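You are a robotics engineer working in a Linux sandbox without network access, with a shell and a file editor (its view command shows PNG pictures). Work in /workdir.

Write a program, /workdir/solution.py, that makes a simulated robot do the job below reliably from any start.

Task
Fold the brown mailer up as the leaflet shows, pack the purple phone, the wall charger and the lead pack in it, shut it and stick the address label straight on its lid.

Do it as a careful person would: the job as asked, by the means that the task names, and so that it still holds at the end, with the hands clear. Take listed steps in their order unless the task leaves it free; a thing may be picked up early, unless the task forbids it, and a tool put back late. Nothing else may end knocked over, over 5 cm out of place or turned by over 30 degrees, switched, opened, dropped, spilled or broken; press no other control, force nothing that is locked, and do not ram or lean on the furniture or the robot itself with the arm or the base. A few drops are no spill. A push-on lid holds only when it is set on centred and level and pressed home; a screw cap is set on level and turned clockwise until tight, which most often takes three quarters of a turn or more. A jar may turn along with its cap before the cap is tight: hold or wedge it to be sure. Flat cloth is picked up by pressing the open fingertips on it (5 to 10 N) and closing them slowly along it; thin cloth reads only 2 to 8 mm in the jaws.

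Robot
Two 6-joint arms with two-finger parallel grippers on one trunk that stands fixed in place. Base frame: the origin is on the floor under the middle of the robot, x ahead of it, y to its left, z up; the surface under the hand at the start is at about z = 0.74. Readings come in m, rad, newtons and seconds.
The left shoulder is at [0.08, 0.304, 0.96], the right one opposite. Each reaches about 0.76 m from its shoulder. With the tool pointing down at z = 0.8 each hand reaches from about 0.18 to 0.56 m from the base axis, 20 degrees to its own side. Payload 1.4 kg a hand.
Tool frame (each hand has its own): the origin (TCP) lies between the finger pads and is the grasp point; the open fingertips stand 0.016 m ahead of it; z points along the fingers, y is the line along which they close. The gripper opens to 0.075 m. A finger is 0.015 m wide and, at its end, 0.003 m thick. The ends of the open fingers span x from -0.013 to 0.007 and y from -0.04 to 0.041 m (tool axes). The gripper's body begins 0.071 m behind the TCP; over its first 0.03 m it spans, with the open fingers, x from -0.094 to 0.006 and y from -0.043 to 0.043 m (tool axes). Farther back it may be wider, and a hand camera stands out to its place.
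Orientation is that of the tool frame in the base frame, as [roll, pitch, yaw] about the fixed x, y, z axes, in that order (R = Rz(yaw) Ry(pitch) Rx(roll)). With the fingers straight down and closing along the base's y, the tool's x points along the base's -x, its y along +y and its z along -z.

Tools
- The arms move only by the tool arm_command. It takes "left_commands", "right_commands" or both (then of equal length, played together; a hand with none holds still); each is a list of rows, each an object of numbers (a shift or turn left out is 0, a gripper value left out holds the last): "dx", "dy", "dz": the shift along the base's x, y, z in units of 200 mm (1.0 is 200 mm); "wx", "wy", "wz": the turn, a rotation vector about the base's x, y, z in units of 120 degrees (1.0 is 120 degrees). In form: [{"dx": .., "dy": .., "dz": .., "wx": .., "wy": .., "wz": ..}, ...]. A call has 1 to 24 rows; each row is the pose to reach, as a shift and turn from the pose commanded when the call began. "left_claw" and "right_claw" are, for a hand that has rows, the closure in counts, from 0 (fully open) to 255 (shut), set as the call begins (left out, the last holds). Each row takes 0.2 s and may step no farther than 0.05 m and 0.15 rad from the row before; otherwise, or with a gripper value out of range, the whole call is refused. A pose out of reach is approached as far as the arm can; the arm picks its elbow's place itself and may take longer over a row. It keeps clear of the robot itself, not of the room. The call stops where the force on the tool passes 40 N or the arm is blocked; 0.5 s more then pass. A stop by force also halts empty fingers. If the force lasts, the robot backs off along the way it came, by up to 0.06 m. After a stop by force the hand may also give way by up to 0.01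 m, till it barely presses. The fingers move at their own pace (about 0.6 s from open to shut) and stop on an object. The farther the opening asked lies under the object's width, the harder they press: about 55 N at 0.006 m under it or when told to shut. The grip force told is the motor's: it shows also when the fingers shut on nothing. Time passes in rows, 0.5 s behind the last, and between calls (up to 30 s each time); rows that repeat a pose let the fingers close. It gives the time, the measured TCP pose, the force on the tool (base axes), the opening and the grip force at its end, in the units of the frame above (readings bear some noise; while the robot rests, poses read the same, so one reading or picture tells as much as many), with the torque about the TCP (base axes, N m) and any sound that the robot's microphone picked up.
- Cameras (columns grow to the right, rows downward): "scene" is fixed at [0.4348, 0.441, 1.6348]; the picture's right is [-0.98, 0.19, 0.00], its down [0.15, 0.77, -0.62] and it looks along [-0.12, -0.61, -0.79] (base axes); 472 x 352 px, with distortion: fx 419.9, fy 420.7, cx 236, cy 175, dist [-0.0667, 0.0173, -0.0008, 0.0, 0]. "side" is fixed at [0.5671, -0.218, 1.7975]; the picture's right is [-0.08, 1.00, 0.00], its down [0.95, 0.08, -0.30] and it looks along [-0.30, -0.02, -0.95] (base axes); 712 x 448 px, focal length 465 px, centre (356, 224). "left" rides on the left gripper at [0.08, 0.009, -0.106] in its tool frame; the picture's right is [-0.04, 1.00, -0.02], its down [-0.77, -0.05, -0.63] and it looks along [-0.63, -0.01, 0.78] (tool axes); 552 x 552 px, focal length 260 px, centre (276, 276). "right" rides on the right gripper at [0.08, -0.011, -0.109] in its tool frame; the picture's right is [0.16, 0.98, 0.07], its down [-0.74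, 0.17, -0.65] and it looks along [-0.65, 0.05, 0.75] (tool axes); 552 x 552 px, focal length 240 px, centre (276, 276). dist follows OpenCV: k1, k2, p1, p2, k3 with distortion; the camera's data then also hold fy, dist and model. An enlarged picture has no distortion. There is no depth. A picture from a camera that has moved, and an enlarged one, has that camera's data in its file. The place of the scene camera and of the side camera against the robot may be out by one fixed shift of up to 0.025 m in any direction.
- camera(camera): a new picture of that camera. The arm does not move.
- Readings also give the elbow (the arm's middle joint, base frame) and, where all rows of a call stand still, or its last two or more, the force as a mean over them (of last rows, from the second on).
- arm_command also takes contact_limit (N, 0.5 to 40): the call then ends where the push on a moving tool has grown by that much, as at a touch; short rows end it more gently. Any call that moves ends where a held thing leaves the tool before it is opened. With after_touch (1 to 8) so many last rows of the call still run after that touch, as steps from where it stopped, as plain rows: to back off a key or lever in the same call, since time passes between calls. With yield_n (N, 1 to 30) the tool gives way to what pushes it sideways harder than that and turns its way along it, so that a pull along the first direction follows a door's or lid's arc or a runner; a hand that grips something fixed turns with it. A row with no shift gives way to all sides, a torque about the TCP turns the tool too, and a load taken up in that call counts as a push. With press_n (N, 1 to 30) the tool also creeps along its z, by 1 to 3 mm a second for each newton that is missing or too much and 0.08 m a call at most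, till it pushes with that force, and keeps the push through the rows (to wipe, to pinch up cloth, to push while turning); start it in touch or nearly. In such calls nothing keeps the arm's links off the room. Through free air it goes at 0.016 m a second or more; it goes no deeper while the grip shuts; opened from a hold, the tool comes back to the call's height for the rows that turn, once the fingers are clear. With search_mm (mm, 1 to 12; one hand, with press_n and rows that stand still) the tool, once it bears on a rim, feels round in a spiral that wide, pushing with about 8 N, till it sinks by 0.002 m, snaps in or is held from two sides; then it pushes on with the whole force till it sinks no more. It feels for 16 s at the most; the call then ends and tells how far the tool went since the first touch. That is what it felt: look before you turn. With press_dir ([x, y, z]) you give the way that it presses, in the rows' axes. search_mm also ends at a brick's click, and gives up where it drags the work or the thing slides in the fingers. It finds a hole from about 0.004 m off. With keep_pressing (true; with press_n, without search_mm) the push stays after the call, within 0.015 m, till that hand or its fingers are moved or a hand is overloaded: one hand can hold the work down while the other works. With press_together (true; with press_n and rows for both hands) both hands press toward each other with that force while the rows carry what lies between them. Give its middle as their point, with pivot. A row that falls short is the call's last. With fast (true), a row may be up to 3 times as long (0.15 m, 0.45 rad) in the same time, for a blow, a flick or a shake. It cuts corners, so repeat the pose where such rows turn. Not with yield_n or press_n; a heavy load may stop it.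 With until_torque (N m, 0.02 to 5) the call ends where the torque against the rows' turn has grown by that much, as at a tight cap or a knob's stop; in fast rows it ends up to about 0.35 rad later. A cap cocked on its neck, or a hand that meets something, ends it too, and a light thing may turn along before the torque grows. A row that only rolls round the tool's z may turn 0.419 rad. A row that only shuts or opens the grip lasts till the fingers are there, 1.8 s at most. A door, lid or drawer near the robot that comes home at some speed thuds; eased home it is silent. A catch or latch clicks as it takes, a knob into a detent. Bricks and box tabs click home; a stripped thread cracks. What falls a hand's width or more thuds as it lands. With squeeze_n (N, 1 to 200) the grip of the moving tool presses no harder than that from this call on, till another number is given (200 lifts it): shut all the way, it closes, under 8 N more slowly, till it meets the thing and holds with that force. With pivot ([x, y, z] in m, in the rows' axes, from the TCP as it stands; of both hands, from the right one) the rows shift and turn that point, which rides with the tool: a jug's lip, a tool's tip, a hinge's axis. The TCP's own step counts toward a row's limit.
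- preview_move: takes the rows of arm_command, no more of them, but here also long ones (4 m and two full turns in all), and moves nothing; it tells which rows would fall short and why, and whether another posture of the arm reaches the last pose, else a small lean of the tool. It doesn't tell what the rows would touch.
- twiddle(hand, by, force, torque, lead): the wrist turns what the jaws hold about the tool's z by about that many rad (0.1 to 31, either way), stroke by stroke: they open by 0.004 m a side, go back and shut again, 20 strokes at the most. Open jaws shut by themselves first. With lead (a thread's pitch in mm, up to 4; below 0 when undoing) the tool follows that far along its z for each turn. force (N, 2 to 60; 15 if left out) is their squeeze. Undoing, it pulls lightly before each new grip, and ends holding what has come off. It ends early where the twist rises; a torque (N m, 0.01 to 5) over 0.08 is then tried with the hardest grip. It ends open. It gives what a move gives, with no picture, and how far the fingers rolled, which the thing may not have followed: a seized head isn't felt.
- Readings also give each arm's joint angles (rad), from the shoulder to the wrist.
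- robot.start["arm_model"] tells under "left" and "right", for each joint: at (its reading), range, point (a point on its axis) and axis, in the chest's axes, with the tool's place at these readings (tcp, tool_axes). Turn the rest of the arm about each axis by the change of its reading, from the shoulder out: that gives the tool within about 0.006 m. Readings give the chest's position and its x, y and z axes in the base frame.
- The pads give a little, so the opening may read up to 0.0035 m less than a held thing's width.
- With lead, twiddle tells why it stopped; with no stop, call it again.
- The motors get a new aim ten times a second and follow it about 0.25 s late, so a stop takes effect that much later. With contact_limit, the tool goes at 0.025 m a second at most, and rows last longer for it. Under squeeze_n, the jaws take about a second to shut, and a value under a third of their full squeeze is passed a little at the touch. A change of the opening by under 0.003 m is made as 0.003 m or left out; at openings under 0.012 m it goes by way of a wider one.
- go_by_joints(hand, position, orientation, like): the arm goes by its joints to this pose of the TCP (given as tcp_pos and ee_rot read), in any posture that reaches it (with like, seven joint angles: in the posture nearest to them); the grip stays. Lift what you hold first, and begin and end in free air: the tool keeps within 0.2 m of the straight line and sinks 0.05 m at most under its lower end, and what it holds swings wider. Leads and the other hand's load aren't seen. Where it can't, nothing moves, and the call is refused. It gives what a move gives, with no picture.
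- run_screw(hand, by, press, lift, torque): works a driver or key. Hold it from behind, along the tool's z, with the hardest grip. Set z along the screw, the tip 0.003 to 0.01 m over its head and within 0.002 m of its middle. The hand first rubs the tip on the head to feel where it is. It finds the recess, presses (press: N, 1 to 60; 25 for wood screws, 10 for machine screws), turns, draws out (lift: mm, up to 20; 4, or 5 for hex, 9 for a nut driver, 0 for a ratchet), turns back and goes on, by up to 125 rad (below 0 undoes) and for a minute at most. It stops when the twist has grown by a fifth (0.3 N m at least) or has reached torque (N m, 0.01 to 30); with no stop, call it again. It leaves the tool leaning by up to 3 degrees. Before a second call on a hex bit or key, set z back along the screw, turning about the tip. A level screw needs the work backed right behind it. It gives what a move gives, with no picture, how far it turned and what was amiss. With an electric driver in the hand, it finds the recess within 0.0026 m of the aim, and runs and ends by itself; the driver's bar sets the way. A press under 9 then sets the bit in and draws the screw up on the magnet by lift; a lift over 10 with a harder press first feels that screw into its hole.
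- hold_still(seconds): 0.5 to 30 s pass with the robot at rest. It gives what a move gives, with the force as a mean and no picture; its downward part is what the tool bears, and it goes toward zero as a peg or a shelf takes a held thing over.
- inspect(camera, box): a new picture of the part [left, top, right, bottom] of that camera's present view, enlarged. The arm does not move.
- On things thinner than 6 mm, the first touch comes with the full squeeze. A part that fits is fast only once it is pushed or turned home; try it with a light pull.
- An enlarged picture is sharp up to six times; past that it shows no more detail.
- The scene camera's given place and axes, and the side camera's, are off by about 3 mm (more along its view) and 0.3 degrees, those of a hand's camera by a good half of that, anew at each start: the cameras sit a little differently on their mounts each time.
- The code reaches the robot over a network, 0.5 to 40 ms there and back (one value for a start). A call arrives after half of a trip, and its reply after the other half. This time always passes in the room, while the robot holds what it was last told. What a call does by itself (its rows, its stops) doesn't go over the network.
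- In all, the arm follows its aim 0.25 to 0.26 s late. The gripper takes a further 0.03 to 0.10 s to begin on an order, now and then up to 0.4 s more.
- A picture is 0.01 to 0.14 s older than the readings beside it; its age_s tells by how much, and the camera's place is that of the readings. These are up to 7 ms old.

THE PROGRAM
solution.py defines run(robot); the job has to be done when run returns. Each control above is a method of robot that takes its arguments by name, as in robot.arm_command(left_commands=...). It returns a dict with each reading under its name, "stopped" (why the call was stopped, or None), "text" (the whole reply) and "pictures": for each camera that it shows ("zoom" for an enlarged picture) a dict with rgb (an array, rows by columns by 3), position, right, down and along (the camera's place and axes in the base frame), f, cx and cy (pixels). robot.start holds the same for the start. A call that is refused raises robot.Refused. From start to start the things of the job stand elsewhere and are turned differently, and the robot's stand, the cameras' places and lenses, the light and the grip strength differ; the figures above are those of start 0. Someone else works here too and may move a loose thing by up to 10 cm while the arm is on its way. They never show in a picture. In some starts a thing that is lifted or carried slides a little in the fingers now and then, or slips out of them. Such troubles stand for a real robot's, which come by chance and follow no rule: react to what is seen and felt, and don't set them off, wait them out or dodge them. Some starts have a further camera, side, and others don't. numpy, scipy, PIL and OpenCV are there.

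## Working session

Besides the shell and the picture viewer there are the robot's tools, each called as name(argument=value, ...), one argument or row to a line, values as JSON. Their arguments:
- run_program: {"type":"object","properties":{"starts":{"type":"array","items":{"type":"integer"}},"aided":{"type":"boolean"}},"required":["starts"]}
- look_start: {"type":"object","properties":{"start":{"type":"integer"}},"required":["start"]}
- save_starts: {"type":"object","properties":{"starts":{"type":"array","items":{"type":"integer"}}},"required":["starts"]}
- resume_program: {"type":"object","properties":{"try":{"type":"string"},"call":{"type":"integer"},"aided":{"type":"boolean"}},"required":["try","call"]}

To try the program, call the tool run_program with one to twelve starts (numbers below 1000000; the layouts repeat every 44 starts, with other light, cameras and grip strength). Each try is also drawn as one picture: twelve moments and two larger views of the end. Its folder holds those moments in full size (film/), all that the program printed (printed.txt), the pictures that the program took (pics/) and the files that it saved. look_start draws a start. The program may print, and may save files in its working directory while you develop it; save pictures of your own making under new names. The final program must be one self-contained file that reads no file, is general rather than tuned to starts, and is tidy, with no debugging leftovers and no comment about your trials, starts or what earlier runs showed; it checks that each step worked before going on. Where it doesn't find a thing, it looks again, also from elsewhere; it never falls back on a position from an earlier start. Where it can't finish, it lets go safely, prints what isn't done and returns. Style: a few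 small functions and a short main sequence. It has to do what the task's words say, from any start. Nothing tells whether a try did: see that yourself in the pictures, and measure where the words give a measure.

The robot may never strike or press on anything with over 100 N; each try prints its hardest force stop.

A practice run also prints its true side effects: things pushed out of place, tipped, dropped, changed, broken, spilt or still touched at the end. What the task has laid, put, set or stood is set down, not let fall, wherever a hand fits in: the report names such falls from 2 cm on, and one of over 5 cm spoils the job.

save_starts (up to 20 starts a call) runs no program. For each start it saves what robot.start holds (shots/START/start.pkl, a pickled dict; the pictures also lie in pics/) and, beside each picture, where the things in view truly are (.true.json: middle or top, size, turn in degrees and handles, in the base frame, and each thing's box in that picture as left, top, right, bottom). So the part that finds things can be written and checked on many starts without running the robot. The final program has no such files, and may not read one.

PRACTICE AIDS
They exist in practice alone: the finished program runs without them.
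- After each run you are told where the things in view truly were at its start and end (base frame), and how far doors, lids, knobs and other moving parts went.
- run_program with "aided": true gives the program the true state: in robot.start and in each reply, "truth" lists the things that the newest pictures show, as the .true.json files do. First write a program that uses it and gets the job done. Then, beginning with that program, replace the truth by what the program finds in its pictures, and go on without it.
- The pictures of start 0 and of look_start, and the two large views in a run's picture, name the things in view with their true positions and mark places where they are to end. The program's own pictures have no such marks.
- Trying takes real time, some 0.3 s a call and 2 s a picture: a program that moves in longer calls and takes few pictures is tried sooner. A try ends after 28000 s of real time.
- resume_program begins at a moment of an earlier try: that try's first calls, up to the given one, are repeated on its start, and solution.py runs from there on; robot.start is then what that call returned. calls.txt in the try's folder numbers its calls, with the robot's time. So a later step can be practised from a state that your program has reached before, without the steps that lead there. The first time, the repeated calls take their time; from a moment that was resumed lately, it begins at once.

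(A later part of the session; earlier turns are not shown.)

```bash
cd /workdir && cat src/5_survey.py src/6_bench.py src/7_poses.py
```

```text
# ---------------------------------------------------------------- finding things

MAT = np.array([456, 736])
BLANK_MIDDLE = shift(y=70)
BLANK = Mailer(np.eye(4)).points()
# Colour, length, width and height of the things to pack, in the order in which they are stacked.
ITEMS = {"phone": ("phone", 112, 48, 15), "lead pack": ("lead pack", 70, 48, 16), "charger": ("white", 56, 34, 16)}
LABEL_HEIGHT = 75
# How far an arm's joint offsets, its mount (shift, tilt) and its camera's seat may be from what is read.
ARM_ERRORS = np.r_[0.02, 0.008, 0.008, [0.03] * 3, [7] * 3, 0.006, 0.008, [2.5] * 3, [0.002] * 3]


def block(pose, *size, step=12):
    """Points that fill a block about a pose."""
    return apply(pose, grid(*(np.linspace(-s / 2, s / 2, int(np.ceil(s / step)) + 1) for s in size)).reshape(-1, 3))


def distance(points, others):
    return cKDTree(others).query(points)[0]


def surroundings(shape, near, far):
    """Points in a band round a flat shape."""
    points = block(shift(*shape.mean(0)), *np.ptp(shape[:, :2], axis=0) * 1.2 + 2 * far, 0, step=near)
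    return points[np.abs(distance(points, shape) - (near + far) / 2) < (far - near) / 2]


def cells_about(pose, length, width, step):
    return apply(pose, grid(np.arange(-length / 2, length / 2, step), np.arange(-width / 2, width / 2, step), [0])[:, :, 0])


def from_above(views, colour, cells):
    """How much each cell has a colour, in the views that see it."""
    seen = [view.sees(cells) for view in views]
    shown = [sample(view.shows(colour), view.project(cells)) for view in views]
    return np.float32(np.sum(np.multiply(seen, shown), 0) / np.maximum(np.sum(seen, 0), 1))


def match(cells, evidence, inside, outside, angles):
    """The score and pose at which evidence is highest inside a shape and lowest outside it."""
    axes = np.array([cells[1, 0] - cells[0, 0], cells[0, 1] - cells[0, 0]])
    reach = int(norm(np.vstack([inside, outside]), axis=1).max() / norm(axes[0])) + 1
    best = (-np.inf, None)
    for angle in angles:
        kernel = np.zeros((2 * reach + 1,) * 2, np.float32)
        for points, sign in ((inside, 1), (outside, -1)):
            at = apply(turn(UP, angle), points) @ axes.T / dot(axes, axes) + reach + 0.5
            np.add.at(kernel, tuple(np.int32(at.T)), sign / len(points))
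        _, score, _, at = cv2.minMaxLoc(cv2.filter2D(np.float32(evidence), -1, kernel, borderType=cv2.BORDER_CONSTANT))
        if score > best[0]:
            best = score, shift(*cells[at[::-1]]) @ turn(UP, angle)
    return best


def find_blank(view, height):
    cells = cells_about(shift(450, -60, height), 900, 1320, 6)
    evidence = from_above([view], "card", cells) - from_above([view], "mat", cells)
    return match(cells, evidence, BLANK, surroundings(BLANK, 7, 25), range(0, 360, 4))


def find_mat(views, height):
    cells = cells_about(shift(450, -60, height), 1000, 1400, 5)
    mat = block(np.eye(4), *MAT, 0, step=5)
    border = mat[(np.abs(mat[:, :2]) > MAT / 2 - 30).any(1)]
    return match(cells, from_above(views, "mat", cells), border, surroundings(mat, 5, 30), range(-60, 60))


def find_item(views, name, cells, allowed=1):
    """The score and pose, with x along it, of one of the things to pack."""
    colour, length, width, _ = ITEMS[name]
    shape = block(np.eye(4), length - 2, width - 2, 0, step=2)
    return match(cells, from_above(views, colour, cells) * allowed, shape, surroundings(shape, 2, 12), range(0, 180, 3))


def find_label(views, cells, angles):
    """The score and pose of the label, with its y pointing into the feeder."""
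    label, feeder = block(np.eye(4), 59, 84, 0, step=1), block(shift(y=45), 110, 100, 0, step=1)
    margin = label[(np.abs(label[:, :2]) > (22, 35)).any(1)]
    evidence = from_above(views, "white", cells) - from_above(views, "dark", cells)
    return match(cells, evidence, margin, feeder[distance(feeder, label) > 0.9], angles)


def fit_blank(view, pose):
    """The flat blank's exact pose as one view has it, or None."""
    blank = Mailer(pose)
    for radii in ((45, 30, 18, 10), (5, 3), (2,), (2,)):
        count, share = blank.fit([view], radii, (40, 40, 20, 4, 4, 8), 0.001, outline=True)
    return blank.pose if count > 90 and share > 0.55 else None


def sighting_poses(rig, arm, seat, target, obstacles, count=9):
    """Poses, as unlike each other as may be, from which the hand's camera sees a target past the fingers."""
    random, clearance, options = np.random.default_rng(0), rig.room(arm, 0, obstacles), []
    for camera, lean, toward, away in random.uniform((0, 0, 0, 290), (360, 55, 360, 380), (2500, 4)):
        pose = hand(target, camera, lean, toward) @ shift(*-apply(seat, away * unit((0, -0.3, 1))))
        q, spare = arm.solve(pose)
        if spare > 25 and (pose @ seat)[2, 3] - target[2] > 0.72 * away and clearance(q) > 45:
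            options.append((pose, q))
    chosen = options[:1]
    while options and len(chosen) < count:
        chosen.append(max(options, key=lambda option: min(norm(option[1] - q) for _, q in chosen)))
    return [pose for pose, q in sorted(chosen, key=lambda option: option[1][5])]


def calibrate(cameras, sightings, blank):
    """Fits the arms' errors to sightings of the blank; returns the blank's pose and each sighting's misfit."""
    def placed(errors):
        return shift(*errors[-4:-1] * 100) @ blank @ turn(UP, errors[-1] * 30)

    def misfits(errors):
        for arm, own in zip(cameras.rig.arms, errors[:-4].reshape(2, -1) * ARM_ERRORS):
            arm.offsets = own[:6]
            arm.mount = shift(*arm.points[0]) @ nudge(np.r_[own[6:10], own[10] - 0.012, 0]) @ shift(*-arm.points[0])
            cameras.fixes[arm.name] = nudge(own[11:])
        truly = placed(errors)
        return np.array([offset(arm.forward(links) @ cameras.seats[arm.name] @ cameras.fixes[arm.name], truly @ eye)
                         for arm, links, eye in sightings]) * np.repeat([1, 300], 3)

    errors = least_squares(lambda e: np.r_[misfits(e).ravel(), 0.35 * e], np.zeros(2 * len(ARM_ERRORS) + 4),
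                           loss="soft_l1", max_nfev=15).x
    return placed(errors), norm(misfits(errors), axis=1)


# ---------------------------------------------------------------- the work place

STANCES = ({}, {"lean": 28, "spread": 160}, {"lean": 0, "spread": 400})


def require(condition, otherwise):
    if not condition:
        raise Trouble(otherwise)


class Bench(Rig):
    """The robot with what it knows of its work place."""

    def __init__(self, robot):
        super().__init__(robot)
        self.cameras = Cameras(self)
        self.box = self.label = self.mat = self.holder = None
        self.items, self.packed, self.spots = {}, [], {}
        self.fixtures = np.vstack([block(shift(400, 0, self.table + 70), 500, 1200, 0),
                                   block(shift(590, 0, self.table + 200), 0, 1200, 300)])

    def item_points(self, but=None):
        return [block(pose, *ITEMS[name][1:]) for name, pose in self.items.items() if name != but]

    def obstacles(self, but=None):
        return np.vstack([self.fixtures, *self.item_points(but)] + ([self.box.points()] if self.box else []))

    def inside_mat(self, points):
        """How far points lie inside the mat's edge."""
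        return (MAT / 2 - np.abs(apply(inv(self.mat), points)[..., :2])).min(-1)

    def go(self, arm, goal, gap=None):
        self.swing(arm, goal, self.obstacles(), gap)

    def work(self, routes, **options):
        """Moves along routes that are given in the mailer's axes."""
        def placed(stop):
            pose, push = stop if isinstance(stop, tuple) else (stop, NO_PUSH)
            return self.box.pose @ pose, self.box.pose[:3, :3] @ push
        self.move({arm: [placed(stop) for stop in route] for arm, route in routes.items()}, **options)

    def approach(self, goals, gap):
        """Brings hands to poses in the mailer's axes, and follows it if it has moved meanwhile."""
        for _ in range(3):
            before = self.box.pose
            for arm, goal in goals.items():
                self.go(arm, before @ goal, gap)
            self.measure()
            if apart(before, self.box.pose) < 20:
                return
        raise Trouble("the mailer does not stay put")

    def release(self, *arms, gap=30, retreat=50):
        self.move({arm: [arm.pose] for arm in arms}, settle=0)
        self.grip(gap, *arms)
        self.move({arm: [arm.goal @ shift(z=-retreat)] for arm in arms}, settle=0)
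        if self.holder in arms:
            self.holder = None

    def stand_by(self, *arms, lean=12, spread=250):
        """Takes arms up and aside, to where their cameras overlook the table."""
        for arm in arms or self.arms:
            goal = hand((290, -spread * arm.side, 995 + 2.5 * lean), 180 + 25 * arm.side, lean, 180)
            if apart(arm.goal, goal) > 5:
                self.go(arm, goal, 20)

    def overview(self, **stance):
        self.stand_by(**stance)
        return self.cameras.views(block(shift(450, -80, self.table), 750, 1100, 0))

    def measure(self, side=0, tilted=False, **expected):
        """Fits the mailer to new pictures. Named hinges, on one side or both, are sought about the given angle."""
        box = self.box
        doubtful = [(panel, s) for panel, s in PARTS if panel in expected and (s != -side or panel in SPINE)]
        for panel, s in doubtful:
            box.angles[part(panel, s)] = expected[panel]
        views = self.cameras.views(box.points())
        require(box.track(views, self.table, doubtful, tilted) > 0.3, "the mailer was lost from sight")


def locate_blank(bench):
    for stance in STANCES:
        score, pose = max((find_blank(view, bench.table) for view in bench.overview(**stance)), key=lambda f: f[0])
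        if score > 1.1:
            return pose
    raise Trouble("the flat mailer was not found")


def sight_blank(cameras, name, blank):
    """Where a camera is against the blank, or None; its colours are balanced on the card."""
    view = cameras.look(name, apply(blank, BLANK) if name in cameras.fixed else None)
    seen = fit_blank(view, blank)
    if seen is not None:
        points = apply(seen, BLANK)
        tones = sample(view.tones, view.project(points[view.sees(points)]))
        cameras.tints[name] = cameras.tints[name] + np.median(tones, 0) - CARD_TONES
        return inv(seen) @ view.pose


def calibrate_on_blank(bench):
    """Looks at the flat blank from many sides to learn where the hands and cameras truly are."""
    cameras, blank, sightings = bench.cameras, locate_blank(bench), []
    for arm in bench.arms:
        target = (blank @ BLANK_MIDDLE)[:3, 3]
        for pose in sighting_poses(bench, arm, cameras.seats[arm.name], target, bench.obstacles()):
            bench.go(arm, pose, 4)
            eye = sight_blank(cameras, arm.name, blank)
            if eye is not None:
                sightings.append((arm, arm.links, eye))
        bench.stand_by(arm)
    blank, misfits = calibrate(cameras, sightings, blank) if sightings else (blank, [])
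    good = [arm for (arm, _, _), misfit in zip(sightings, misfits) if misfit < 3]
    require(min(map(good.count, bench.arms)) > 5, "the arms could not be calibrated")
    for name in cameras.fixed:
        eye = sight_blank(cameras, name, blank)
        if eye is not None:
            cameras.fixes[name] = inv(cameras.seats[name]) @ blank @ eye
        else:
            cameras.trusted.remove(name)
    bench.box, bench.table = Mailer(blank), blank[2, 3]


def map_room(bench):
    """Finds the mat and the label, and notes what must not be touched: the feeder and the leaflet behind the mat."""
    views = bench.overview(lean=0)
    for stance in STANCES:
        views += bench.overview(**stance)
        mat_score, mat = find_mat(views, bench.table)
        score, label = find_label(views, cells_about(mat @ shift(z=LABEL_HEIGHT), *MAT + 240, 3), range(0, 360, 4))
        if mat_score > 0.3 and score > 1.0:
            feeder = block(label @ shift(0, 41, -LABEL_HEIGHT / 2), 120, 118, LABEL_HEIGHT)
            leaflet = block(mat @ shift(MAT[0] / 2 + 10) @ turn(Y_AXIS, 12) @ shift(z=160), 0, MAT[1], 320)
            bench.mat, bench.label = mat, label
            bench.fixtures = np.vstack([feeder, block(label, 60, 85, 0), leaflet])
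            return
    raise Trouble("the mat and the label were not found")


def find_items(bench):
    """Finds the things that are still to be packed."""
    cells = cells_about(bench.mat @ shift(z=8), *MAT + 60, 3)
    allowed = (bench.inside_mat(cells) > -20) & (norm(cells - bench.label[:3, 3], axis=2) > 130)
    views = []
    for stance in STANCES:
        views += bench.overview(**stance)
        found = {name: find_item(views, name, cells, allowed) for name in ITEMS if name not in bench.packed}
        bench.items = {name: pose for name, (score, pose) in found.items() if score > 0.25}
        if len(bench.items) == len(found):
            return
    raise Trouble("not found: " + ", ".join(found.keys() - bench.items.keys()))


# ---------------------------------------------------------------- the hands' poses, in the mailer's axes

def mirror(pose, side):
    return np.diag([side, 1, 1, 1]) @ pose @ np.diag([1, side, 1, 1])


def pinch(x, y, toward, camera=-90):
    """A hand that lies in the flat blank's plane, with the card between its fingers."""
    return hand((x, y, MID), toward + camera, 90, toward)


def back(distance):
    return shift(z=-distance)


def edge_grip(height, tilt=0):
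    """One fingertip on the front crease, the other on the table before the front wall's edge."""
    return turn(-X_AXIS, tilt, (0, -50, 0)) @ hand((50, -85.5, height + 3), 0, 40, 0)


def front_twist(angle):
    return fold("front", angle) @ pinch(50, -101, -50, 90)


def front_hold(side, angle=87):
    return mirror(fold("front", angle) @ pinch(58, -100, -41, 90), side)


def tipped(angle):
    """Tips the blank over its right rear edge."""
    return turn((-83, 163, 0), angle, (219, 40, 0))


def ear_hold(side, wall, ear=0, slant=30):
    return mirror(fold("back_ear", wall, ear) @ pinch(122, 98, slant) @ back(-9), side)


def ear_sweep(side, end):
    """Shut fingers that come down beside an ear, push it round nearly onto its wall, and leave upward."""
    if end > 0:
        stops = [(0, 22, 35, -25), (30, 11, 35, -35), (60, 6, 35, -50), (85, 5, 33, -60), (110, 4, 30, -70),
                 (130, 3, 32, -78), (152, 2, 33, -85)]
    else:
        stops = [(0, 20, 20, 0), (30, 8, 20, 0), (60, 6, 20, 0), (85, 5, 20, 0), (110, 4, 20, 0),
                 (130, 4, 20, 0), (150, 3, 20, 0)]

    def beside(angle, off, lean, toward, radius=42, height=28):
        x, y = radius * cos(angle) + off * sin(angle), off * cos(angle) - radius * sin(angle)
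        return mirror(hand((88.4 + x, end * (58 + y), height), -158, lean, toward), side)
    there = [beside(*stops[0], 80, 45)] + [beside(*stop) for stop in stops]
    return there, there[-2:2:-1] + [beside(*stops[2], 50, 85)]


def roller(side, point, lean, gap=0, slant=37):
    """A hand that closes across the side wall, with its inner finger at a point."""
    return mirror(shift(*point) @ turn(Y_AXIS, lean) @ hand((0, 0, 0), -90, slant, -90) @ shift(y=-gap / 2), side)


def under_flap(side, outer, top, off, lean, gap=0):
    return roller(side, apply(fold("inner", outer, top, top), (197, -5, -off)), lean, gap)


def lid_push(angle):
    return hand(apply(fold("lid", 86, angle), (55, 215, 6)), -140, 35, -60)


def wing_hold(side, lid, wing):
    return mirror(fold("wing", 88, lid, wing) @ pinch(118, 184, 22), side)


def wing_fork(side, lid, x, out, swivel, gap):
    """Open fingers from the side: one on the wing, this far out from the lid, the other behind it."""
    return mirror(fold("lid", 88, lid) @ shift(x, 192, out) @ turn(Y_AXIS, swivel) @ pinch(0, 0, 22) @ shift(y=-gap / 2), side)


def tuck_hold(lid, tuck):
    return fold("tuck", 89, lid, tuck) @ pinch(35, 262, 50)


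def tuck_fork(lid, tuck, out=0):
    """Fingers 42 mm apart that cradle the corner between lid and tuck flap."""
    depth = 30 * sin(tuck)
    swivel = np.degrees(np.arccos((depth + 1) / 42))
    corner = fold("lid", 89, lid) @ shift(0, 229 + 30 * cos(tuck) + out, depth)
    return corner @ turn(X_AXIS, -swivel) @ pinch(0, 0, 35) @ shift(y=-21)


def backstop(y, x=-5, height=45):
    return hand((x, y, height), 180, 50, 172)


def dab(side, x, y, height):
    return hand((x, y, height), -120, 15, -25) if side > 0 else hand((x, y, height), 200, 35, 165)


def label_hold(x, y, z, elevation):
    return hand((x, y, z), 0, 90 - elevation, -90)
```

```bash
cd /workdir && cat dev/steps.py
```

```text
from lab import *
from mailer import *
def down(n):return (0,0,-n)
FILLS={p:fill(o) for p,o in OUTLINES.items()}
TN={'front':'front wall','back':'back wall','lid':'lid','tuck':'tuck flap','wing':'%s lid wing','outer':'%s outer wall','top':'%s wall top','inner':'%s inner wall','front ear':'%s front ear','back ear':'%s back ear'}
def cloud(rig,S):
    B=seen(rig,S)
    return np.vstack([apply(B@np.diag([s,1,1,1])@fold(p,*[LAST.get('brown mailer '+TN[c].replace('%s',n),0) for c in lineage(p)]),P) for p,P in FILLS.items() for s,n in((1,'right'),(-1,'left'))])
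def believe(**k):
    for n,a in SHORT.items():
        v=k.get(a,k.get(a[1:]) if a[0] in'lr' else None)
        if v is not None:LAST['brown mailer '+n]=v
def go(rig,goals,**o):
    for a,g in goals.items():rig.swing(a,g,75*(1-o[a.name+'_claw']/255) if a.name+'_claw' in o else None)
def rest(a,z=960):return hand((300,-330*a.side,z),180)
def drag(rig,S,x=385,y=15,yaw=-90):
    L,R=rig.arms;B=box(rig.reply);C=shift(x,y,B[2,3])@turn(UP,yaw);H=lambda a,z:hand((125*a.side,0,z),-90+45*a.side,0,0)
    go(rig,{a:B@H(a,40) for a in(L,R)},left_claw=250,right_claw=250)
    rig.move({a:[B@H(a,6),(B@H(a,0),down(7))] for a in(L,R)},speed=40,settle=2);S('down',L,R)
    rig.move({a:[(between(B,C,t)@H(a,0),down(7)) for t in(.25,.5,.75,1)] for a in(L,R)},speed=40,settle=3);S('dragged',L,R)
    e={a:offset(a.pose,a.goal)[:2] for a in(L,R)}
    rig.move({a:[(shift(*e[a])@a.goal,down(7))] for a in(L,R)},speed=40,settle=3);S('dragged',L,R)
    rig.move({a:[a.pose,shift(z=40)@a.pose] for a in(L,R)});S('up')
def front(rig,S):
    L,R=rig.arms;B=box(rig.reply)
    G=lambda z,a=0:B@turn(-X_AXIS,a,(0,-50,0))@hand((50,-48-37.5,z+3),0,40,0)
    go(rig,{R:G(40),L:rest(L)},right_claw=0);rig.robot.camera(camera='right')
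    rig.move({R:[G(10,-4)]});rig.move({R:[G(2,-4),(G(0,-4),down(16))]},speed=20)
    for t in np.arange(-3.6,3,.7):
        rig.move({R:[(G(-1,t),down(16))]},right_claw=claw(72));rig.grip(R,64);print(f"t{t:.1f} {rig.reply['right_grasp_force']}",end=' ')
        if rig.reply['right_grasp_force']>=4 or S.dry:break
    rig.move({R:[(G(-1,t+3),down(16))]},speed=25,settle=0)
    rig.move({R:[(G(-1,a),down(16)) for a in(9,20,30,43)]},speed=40,settle=6,right_claw=claw(60));S('roll',R)
    rig.grip(R,75)
    rig.move({R:[(G(-1,a),down(8)) for a in(30,15,0)]});S('rest',R)
    rig.move({R:[(G(-1,0)@shift(y=-0),down(14))]},right_claw=claw(56),settle=3);S('second',R)
    rig.move({R:[(G(-1,a),down(14)) for a in(15,30,43)]},speed=60,settle=4);S('roll',R)
    rig.grip(R,75)
    rig.move({R:[(G(-1,a),down(8)) for a in(30,15,0)]});S('rest',R)
    P=lambda v,z,f:(B@hand((50,v,z),0,40,0),down(f))
    for w in(33,43,58,90):
        g=27/np.tan(rad(w));rig.move({R:[P(-56-62*np.cos(rad(w))+g/2,62*np.sin(rad(w))-31,7)]},right_claw=claw(g),speed=150);S('sc',R)
    S('closed',R);B=box(rig.reply);S.need('front wall',60)
def peek(rig,S,tag,B,*pts):
    if S.dry:return
    o={}
    for p in pts:o.update(things(zoom(rig.robot,'side' if 'side' in rig.robot.start['pictures'] else 'scene',apply(B,p),14)))
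    print(tag,' '.join(f"{SHORT[n[13:]]}={t['now']:.3g}" for n,t in sorted(o.items()) if 'now' in t and abs(t['now']-LAST.get(n,0))>1.5 and not LAST.update({n:t['now']})))
def place(B,x,y,yaw):return shift(x,y,B[2,3])@turn(UP,yaw)
def seen(rig,S):
    B=getattr(rig,'B',box(rig.reply)) if S.dry else box(rig.reply)
    return shift(z=util.truth(startno())['brown mailer']['centre'][2]*1e3-.8-B[2,3])@B
def over(rig,S):
    L,R=rig.arms;B=place(box(rig.reply),390,0,-104)
    W=lambda a:B@fold('front',a)@pinch(50,-101,-50,90)
    rig.move({R:[(W(a),down(7)) for a in(105,125,145)]});S('over',R)
    D=frame(W(145)[:3,:3],W(163)[:3,3])@shift(y=0)
    rig.move({R:[(shift(z=-3)@D,down(9))]},right_claw=claw(7),settle=2);S('press',R)
    rig.move({R:[(R.goal,R.force*UP)]},settle=16);S('press',R)
    rig.move({R:[(W(145),down(6))]});rig.grip(R,0);S('back',R)
    rig.move({R:[(W(a),down(4)) for a in(125,110)]+[W(92)]});rig.grip(R,20);S('rest',R)
HOLD=lambda a=90:fold('front',a)@pinch(50,-92,-50,90)
def back(rig,S):
    L,R=rig.arms;B=box(rig.reply)
    rig.move({R:[B@HOLD()]});rig.grip(R,0);B=place(B,390,-10,-82)
    T=lambda r:B@turn((-83,163,0),r,(219,40,0))
    E=lambda r,w,e,t:T(r)@mirror(fold('back ear',w,e)@pinch(122,99,t,-90)@shift(z=10),-1)
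    rig.move({R:[T(4)@HOLD(),T(13)@HOLD()]});S('rolled',R)
    go(rig,{L:E(13,0,20,-8)@shift(z=-60)},left_claw=claw(60))
    rig.move({L:[E(13,0,20,-8)]});rig.grip(L,0);S('pinched',L)
    P=((10,30,25,5),(5,60,18,22),(0,90,0,30))
    rig.move({R:[T(p[0])@HOLD() for p in P],L:[(E(*p),down(4)) for p in P]},speed=70);S('lift',L)
    rig.grip(R,30);rig.move({R:[R.goal@shift(z=-50),B@shift(150,-30,80)@HOLD()]},speed=150)
    B=place(B,400,-10,-75)
    rig.move({L:[(E(0,w,e,30),down(8)) for w,e in((110,-5),(135,-18),(156,-32))]},settle=18);S('over',L)
def back2(rig,S):
    L,R=rig.arms;B=place(box(rig.reply),385,-10,-95)
    E=lambda r,w,e,t:B@mirror(fold('back ear',w,e)@pinch(122,99,t,-90)@shift(z=10),-1)
    rig.move({L:[(E(0,135,-20,30),down(7)),(E(0,110,-15,30),down(4)),E(0,86,-12,30)]});S('up',L);rig.B=B
GRIP=lambda side,a=88:mirror(fold('front',a)@pinch(60 if side>0 else 56,-100,-41,90),side)
def hold(rig,S,side):
    A=rig.arms[side>0];B=seen(rig,S);H=B@GRIP(side,86)
    go(rig,{A:H@shift(z=-60)},**{A.name+'_claw':claw(40)});rig.move({A:[H]});rig.grip(A,0);rig.move({A:[(H,down(12))]});S('hold',A)
def ear(rig,S,side,which,held=False):
    A=rig.arms[side>0];B=seen(rig,S);c=A.name+'_claw'
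    if which=='back':H=[B@mirror(fold('back ear',85,e)@pinch(122,99,t,-90)@shift(z=10),side) for e,t in((0,30),(30,30),(60,32),(90,36),(112,41),(129,45))]
    else:H=[B@mirror(fold('front ear',86,e)@pinch(118,-94,-t,-90),side) for e,t in((10,65),(45,90),(75,115),(90,118),(115,118),(140,112))]
    if not held:
        go(rig,{A:H[0]@shift(z=-55)},**{c:claw(40)});rig.move({A:H[:1]});rig.grip(A,0);S('pinch',A)
    rig.move({A:H[1:]},settle=18);S('ear',A)
    rig.move({A:[H[4],H[3]]});rig.grip(A,25);rig.move({A:[A.goal@shift(z=-50),shift(z=30)@A.goal@shift(z=-50)]});S('off')
def rollpose(B,side):
    def H(p,lean,gap=0,back=37):return B@mirror(shift(*p)@turn(Y_AXIS,lean)@hand((0,0,0),-90,back,-90)@shift(y=-gap/2),side)
    return H,lambda o,t,z=-1.5:apply(fold('inner',o,t,t),(197,-5,z))
def roll(rig,S,side):
    A=rig.arms[side>0];O=rig.arms[side<0];B=seen(rig,S);c=A.name+'_claw';G=O.goal;H,Q=rollpose(B,side)
    rig.move({O:[B@turn(Y_AXIS,-6*side,(-(219 if side<0 else 92)*side,0,0))@inv(B)@G],A:[shift(y=-60*side,z=20)@A.goal]});go(rig,{A:H((250,-5,80),55)},**{c:252})
    rig.move({A:[H((240,-5,25),55),H((195,-5,14),55)]});S('under',A)
    rig.move({O:[(B@fold('front',-5)@inv(B)@G,down(12))]});S('down',A,O);B=seen(rig,S);H,Q=rollpose(B,side)
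    rig.move({A:[H(Q(o,t,-5),l) for o,t,l in((28,9,52),(50,7,35))]});S('up',A)
    rig.move({A:[H(Q(68,6,-2),28,66),H(Q(88,8,-2),25,66)]},speed=120,**{c:claw(66)});S('up',A)
    rig.move({O:[(B@fold('front',4)@inv(B)@G,down(12))],A:[H(Q(90,14,-2),22,66),(H(Q(90,28,-1),15,66),down(1)),(H(Q(90,38,0),8,66),down(2))]});S('over',A)
def erect(rig,S):
    L,R=rig.arms;rig.B=shift(y=70)@seen(rig,S)
    rig.move({L:[(L.goal,down(1.5)),(shift(y=70)@L.goal,down(1.5))],R:[(R.goal,down(1)),(shift(y=70)@R.goal,down(1))]},speed=40,settle=2);S('moved',L,R);B=seen(rig,S)
    E=lambda w,e,t=34:B@fold('back ear',w,e)@pinch(122,97,t,-90)@shift(z=8)
    rig.grip(R,25);rig.move({R:[R.goal@shift(z=-60),B@shift(130,-10,60)@inv(B)@R.goal]},speed=150,settle=0);peek(rig,S,'',B,(0,56,55))
    go(rig,{R:E(76,0)@shift(z=-50)},right_claw=claw(45));rig.move({R:[E(76,0)]});rig.grip(R,0);S('at',L,R);peek(rig,S,'',B,(0,56,55))
    rig.move({R:[(frame(E(95,0)[:3,:3],E(90,0)[:3,3]),down(5))]},speed=30,settle=3);S('erect',L,R);peek(rig,S,'',B,(0,56,55))
def finish(rig,S,side):
    A=rig.arms[side>0];O=rig.arms[side<0];B=seen(rig,S);c=A.name+'_claw';H,Q=rollpose(B,side)
    for u,v,z,g,l,f,b in((72,0,46,50,0,2,37),(78,6,38,32,-3,3,40),(83,12,32,20,-5,4,43),(86,16,26,13,-5,6,45),(87,16,18,11,-5,9,45),(88,16,10,10,-3,14,45)):
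        rig.move({A:[(H((u,v,z),l,0,b),down(f))]},settle=3,speed=30,**{c:claw(g)});S('shut',A)
    rig.robot.camera(camera=A.name)
    rig.move({A:[A.pose]});rig.grip(A,30);S('open',A)
    rig.move({A:[H((88,0,85),0)]});peek(rig,S,'',B,(0,56,55),(0,-56,55),(88*side,0,60));S.need(A.name+' wall top',70)
def left(rig,S):hold(rig,S,1);ear(rig,S,-1,'back',True);ear(rig,S,-1,'front')
def rolll(rig,S):roll(rig,S,-1)
def finl(rig,S):finish(rig,S,-1)
def home(rig,S,side=-1):
    A=rig.arms[side>0];B=seen(rig,S);c=A.name+'_claw';H,Q=rollpose(B,side)
    rig.move({A:[H((88.4,0,75),0)]});rig.move({A:[H((88.4,0,72),0)]},settle=3,**{c:252})
    for f in(8,18):rig.move({A:[(H((88.4,0,65),0),down(f))]},speed=20,settle=2);S('home',A)
    rig.move({A:[H((88.4,0,75),0)]});S('off');peek(rig,S,'',B,(0,56,55),(0,-56,55))
def right(rig,S):
    L,R=rig.arms;B=seen(rig,S);H,Q=rollpose(B,-1)
    rig.move({L:[H((88,0,80),0),H((115,0,95),20)]},settle=0);hold(rig,S,-1);B=seen(rig,S)
    rig.move({R:[R.goal@shift(z=-50)]},settle=0);sweep(rig,S,1,1);sweep(rig,S,1,-1)
def sweep(rig,S,side,end):
    A=rig.arms[side>0];B=seen(rig,S);c=A.name+'_claw'
    def P(e,k,lean,to,r=42,z=28):
        return B@mirror(hand((88.4+r*np.cos(rad(e))+k*np.sin(rad(e)),end*(58-r*np.sin(rad(e))+k*np.cos(rad(e))),z),-158,lean,to),side)
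    W=((0,22,35,-25),(30,11,35,-35),(60,6,35,-50),(85,5,33,-60),(110,4,30,-70),(130,3,32,-78),(152,2,33,-85)) if end>0 else [(e,k,20,0) for e,k in((0,20),(30,8),(60,6),(85,5),(110,4),(130,4),(154,3))]
    go(rig,{A:P(*W[0],80,45)},**{c:252});rig.move({A:[P(*w) for w in W]},settle=2);S('ear',A)
    for _ in range(2):rig.move({A:[(A.goal,A.force*[1,1,0])]},settle=10);S('ear',A)
    rig.move({A:[P(*w) for w in W[-2:2:-1]]+[P(*W[2]),P(*W[2],50,85)]});S('off');peek(rig,S,'',B,(60,56*end,55))
def rollr(rig,S):
    O,A=rig.arms;B=seen(rig,S);c=A.name+'_claw';G=O.goal;H,Q=rollpose(B,1)
    rig.move({O:[B@turn(Y_AXIS,-7,(-92,0,0))@inv(B)@G],A:[shift(x=-40,y=-100)@A.goal]});go(rig,{A:H((250,-5,80),55)},**{c:252})
    rig.move({A:[H((240,-5,25),55),H((195,-5,14),55)]});S('under',A)
    rig.move({O:[(G,down(10))]});S('down',A,O);B=seen(rig,S);H,Q=rollpose(B,1)
    rig.move({A:[H(Q(o,t,-5),l) for o,t,l in((28,9,52),(50,7,35))]});S('up',A)
    rig.move({A:[H(Q(68,6,-2),28,66),H(Q(88,8,-2),25,66)]},speed=120,**{c:claw(66)});S('up',A)
    rig.move({A:[H(Q(90,14,-2),22,66),(H(Q(90,28,-1),15,66),down(1)),(H(Q(90,38,0),8,66),down(2)),(H(Q(90,52,0),0,66),down(2))]});S('over',A);S.need('right outer wall',75)
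def finr(rig,S):finish(rig,S,1)
def lidback(rig,S):
    L,R=rig.arms;B=seen(rig,S);P=lambda l:B@hand(apply(fold('lid',86,l),(55,215,6)),-140,35,-60)
    go(rig,{R:P(30)});rig.move({R:[P(l) for l in(0,-20,-38)]},settle=8);S('lid',R);rig.move({R:[P(10)]});peek(rig,S,'',B,(0,60,55),(0,80,150))
def tuck(rig,S):
    L,R=rig.arms;B=seen(rig,S);P=lambda l,k,t:B@fold('tuck',87,l,k)@pinch(52,258,t,-90)
    rig.move({R:[shift(y=-70,z=60)@R.goal]},settle=0);go(rig,{R:P(-17,0,20)@shift(z=-50)},right_claw=claw(60));rig.move({R:[P(-17,0,20)]});rig.grip(R,0);S('pinch',R)
    rig.move({R:[P(-20,40,18),P(-22,80,12),P(-24,118,2)]},settle=18);S('tuck',R,L)
def tuck2(rig,S):
    L,R=rig.arms;B=seen(rig,S);P=lambda l,k,t:B@fold('tuck',87,l,k)@pinch(52,258,t,-90);believe(F=87,B=87,L=-17,T=66,o=90,t=90,i=90,fe=90,be=90)
    rig.move({R:[P(-20,90,8),P(-18,68,10)]});rig.grip(R,40);rig.move({R:[R.goal@shift(z=-70)]});rig.grip(L,30);rig.move({L:[L.pose,L.goal@shift(z=-70)]});go(rig,{L:rest(L),R:rest(R)});peek(rig,S,'',B,(0,80,150))
def pack(rig,S):
    L,R=rig.arms;B=seen(rig,S);z=1.6;T=util.truth(startno());T['wall charger'].update(centre=[.331,.231,.75],yaw=-91)
    for n,h in(('purple phone',15),('lead pack',16),('wall charger',16)):
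        t=T[n];c=np.array(t['centre'])*1e3;c[2]=B[2,3]+4.5;yaw=t['yaw']+90*(h==15)
        l,G=next((l,hand(c,k,l,k)) for l in(0,10,20,30,38) for k in(yaw,yaw+180) if min(L.solve(shift(z=d)@hand(c,k,l,k))[1] for d in(0,30))>3)
        go(rig,{L:shift(z=30)@G},left_claw=0);rig.move({L:[G]});rig.grip(L,0,squeeze_n=9);rig.play({L:[(L.wanted,L.push)]},6);S('grip',L);rig.move({L:[shift(z=30)@G,shift(-60,0,130)@G]});S('lift',L)
        P=B@hand((0,6,z+4.5),180,l,180);go(rig,{L:shift(z=90-z)@P});rig.move({L:[shift(z=6)@P,(P,down(2))]});S('put',L);rig.grip(L,L.gap+12);rig.move({L:[shift(z=100-z)@P,shift(y=120,z=110-z)@P]});z+=h
    rig.grip(L,20,squeeze_n=200)
def sync(rig,S):
    if S.dry:return
    a=rig.left;rig.restate(rig.right);a.sent=shift(z=-8)@a.sent;z=a.tcp[2,3];rig.restate(a);print(a.tcp[2,3]-z)
    for d in(20,-20):rig.move({a:[shift(z=d)@a.goal]});print(np.degrees(a.q-a.wanted),offset(a.pose,a.goal)[:3])
def crease(rig,S):
    L,R=rig.arms;believe(F=87,B=87,L=-20,T=62,o=90,t=90,i=90,fe=90,be=90);B=seen(rig,S)
    P=lambda a,l,w,t=22:B@mirror(fold('wing',88,l,w)@pinch(118,184,t,-90),a.side)
    Q=lambda l,k,t=45:B@fold('tuck',88,l,k)@pinch(45,262,t,-90)
    go(rig,{a:P(a,-29,22)@shift(z=-50) for a in(L,R)},left_claw=claw(55),right_claw=claw(55))
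    rig.move({a:[P(a,-29,22)] for a in(L,R)});rig.play({a:[(a.wanted,a.push)] for a in(L,R)},2,left_claw=255,right_claw=255);S('pinch',L,R)
    B=place(B,385,0,-90);rig.move({a:[P(a,-20,22)] for a in(L,R)});S('moved',L,R);rig.B=B
    rig.move({a:[P(a,-20,w) for w in(45,65,89)] for a in(L,R)},settle=12);S('twist',L,R)
    rig.move({a:[P(a,-18,w) for w in(70,50)] for a in(L,R)})
    rig.play({a:[(a.wanted,a.push)] for a in(L,R)},2,left_claw=claw(30),right_claw=claw(30))
    rig.move({a:[a.goal@shift(z=-40)] for a in(L,R)});S('off');peek(rig,S,'',B,(0,60,130));S.dry and believe(w=50)
def FORK(l,u,n,b,t,g):return fold('lid',88,l)@shift(u,192,n)@turn(Y_AXIS,b)@pinch(0,0,t,-90)@turn(UP,0)@shift(y=g/2*np.sign(-pinch(0,0,t,-90)[2,1]))
def wings(rig,S):
    L,R=rig.arms;believe(F=87,B=87,L=-17,T=66,o=90,t=90,i=90,fe=90,be=90,w=47);B=seen(rig,S)
    P=lambda a,*w:B@mirror(FORK(*w),a.side)
    rig.move({a:[P(a,-17,165,60,-55,22,56),P(a,-17,145,22,-76,22,56)] for a in(L,R)},left_claw=claw(56),right_claw=claw(56));S('at',L,R)
    for g,f,W in((56,1.3,((-17,120,22,-76,22),(-15,100,30,-76,22),(-14,80,36,-70,22))),(56,1.6,((-14,77,36,-35,22),(-12,74,35,-8,22))),(34,1.6,((-12,65,31,-6,22),)),(26,1,((-12,57,24,-5,22),)),(17,0,((-12,52,18,-5,22),))):
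        rig.move({a:[(P(a,*w,g),B[:3,0]*-a.side*f) for w in W] for a in(L,R)},speed=40,settle=2 if f else 15,left_claw=claw(g),right_claw=claw(g));S('wing',L,R)
    rig.move({a:[P(a,-12,70,36,-10,22,56),P(a,-12,120,36,-15,22,56)] for a in(L,R)},speed=40,left_claw=claw(56),right_claw=claw(56));S('off');peek(rig,S,'',B,(0,60,130));S.need('left lid wing',80);S.dry and believe(w=90)
def flap(rig,S):
    L,R=rig.arms;believe(F=87,B=87,L=-17,T=51,o=90,t=90,i=90,fe=90,be=90,w=87);B=seen(rig,S)
    Q=lambda l,k,t=50:B@fold('tuck',89,l,k)@pinch(35,262,t,-90)
    go(rig,{R:Q(-17,51)@shift(z=-50),L:B@hand((-150,85,75),180,50,172)},right_claw=claw(50));rig.move({R:[Q(-17,51)]});rig.grip(R,0);S('pinch',R)
    rig.move({R:[(Q(-30,105),down(3))]},settle=10);S('twist',R)
    rig.move({R:[(Q(l,k),down(3)) for l,k in((-15,80),(5,58),(25,50))]},settle=10);S('carry',R)
    rig.move({R:[Q(10,55)]});rig.grip(R,30);rig.move({R:[R.goal@shift(z=-45)]});S('off');believe(L=10,T=55)
def TFORK(l,T,g=42,e=30,t=55,out=0):
    n=e*np.sin(rad(T));b=np.degrees(np.arccos((n+1)/g))
    return fold('lid',89,l)@shift(0,229+e*np.cos(rad(T))+out,n)@turn(X_AXIS,-b)@pinch(0,0,90-t,-90)@shift(y=g/2*np.sign(-pinch(0,0,90,-90)[2,1]))
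def shut(rig,S):
    L,R=rig.arms;B=seen(rig,S);V=B[:3,1];l0=9
    K=lambda v,z=45,u=-5:B@hand((u,v,z),180,50,172)
    go(rig,{R:B@TFORK(l0+4,64)@shift(z=-35),L:K(85,75,-130)},right_claw=claw(42),left_claw=252);rig.move({R:[B@TFORK(l0+4,64),(B@TFORK(25,70),down(1.5)),(B@TFORK(42,80),down(1.5))]},speed=40);S('at',L,R)
    B=seen(rig,S);rig.move({L:[K(80),K(63)]})
    for l,t,f in((48,100,1),(54,116,1.5),(69,114,1.5)):rig.move({L:[(K(61),-V*f)],R:[(B@TFORK(l,t),V*f)]},speed=30,settle=2);S('tuck',L,R)
    S.dry or zoom(rig.robot,'scene',apply(B,(0,0,60)),130);rig.robot.camera(camera='right');rig.move({L:[K(63)],R:[B@TFORK(72,100,out=14)]},speed=30);S('out',R)
    for l,f in((85,1),(90,7)):rig.move({R:[(B@TFORK(l,100,out=16),down(f))]},speed=30,settle=3);S('press',R)
    rig.move({L:[K(80),K(85,75,-90)],R:[shift(z=20)@R.goal,shift(z=70)@R.goal]});S('off');S.dry and believe(L=90,T=90);go(rig,{L:rest(L),R:rest(R)});peek(rig,S,'',B,(0,-30,70),(0,30,70))
    if not S.dry:zoom(rig.robot,'scene',apply(B,(0,0,40)),130);rig.take(rig.robot.hold_still(seconds=20));peek(rig,S,'',B,(0,-30,70),(0,30,70))
def press(rig,S):
    L,R=rig.arms;believe(F=87,B=87,L=80,T=98,o=90,t=90,i=90,fe=90,be=90,w=88);B=seen(rig,S)
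    D=lambda z:B@hand((0,-40,z),-120,15,-25)
    go(rig,{R:D(110)},right_claw=252)
    for f in(3,10):rig.move({R:[D(85),(D(63),down(f))]},speed=40,settle=3);S('press',R);rig.move({R:[D(100)]});S('off')
    go(rig,{R:rest(R)});peek(rig,S,'',B,(0,0,64),(0,-54,64))
    if not S.dry:zoom(rig.robot,'scene',apply(B,(0,0,40)),130);rig.take(rig.robot.hold_still(seconds=30));peek(rig,S,'',B,(0,0,64),(0,-54,64));zoom(rig.robot,'scene',(488,-350,817),80);zoom(rig.robot,'side',(488,-350,817),80)
def lab_(rig,S,X,cam='scene'):
    if S.dry:return
    t=things(zoom(rig.robot,cam,X,75)).get('address label');print('   label',t and [np.array(t['centre'])*1e3,t['yaw'],t.get('tilt')],rig.right.gap)
def label(rig,S,el=35):
    L,R=rig.arms;believe(F=87,B=87,L=90,T=90,o=90,t=90,i=90,fe=90,be=90,w=88);B=seen(rig,S);t=util.truth(startno())['address label']
    F=shift(*np.array(t['centre'])*1e3)@turn(UP,t['yaw']);H=lambda v,z,e=el,u=0:hand((u,v,z),0,90-e,-90);X=apply(B,(30,0,70))
    go(rig,{R:F@H(-75,15)},right_claw=claw(28))
    rig.move({R:[F@H(-55,2),F@H(-30,2)]},speed=40,settle=2);rig.grip(R,0)
    rig.move({R:[F@H(-30,50),F@H(-50,90)]},speed=40,settle=2)
    go(rig,{R:B@H(-15,140,32,30)});rig.move({R:[B@H(-15,105,32,30)]},speed=40);lab_(rig,S,X,'side')
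    rig.move({R:[B@H(-24,90,30,30),B@H(-29,76,30,30)]},speed=40);lab_(rig,S,X,'side');rig.robot.camera(camera='right')
    D=lambda u,v,z=63:B@hand((u,v,z),200,35,165)
    go(rig,{L:D(10,25,100)},left_claw=252);rig.move({L:[D(30,25,72),(D(30,25),down(5))]},speed=40,settle=4);S('hold',L)
    rig.grip(R,12);rig.move({R:[B@H(-60,80,30,30)]},speed=30);lab_(rig,S,X,'side');rig.robot.camera(camera='right');S('out',R)
    rig.move({R:[B@H(-60,110,40,120)]})
    rig.move({L:[(D(30,-38),down(5))]},speed=40);S('wiped',L);rig.move({L:[D(30,-38,100)]});go(rig,{L:rest(L),R:rest(R)});lab_(rig,S,X,'side');lab_(rig,S,X)
```

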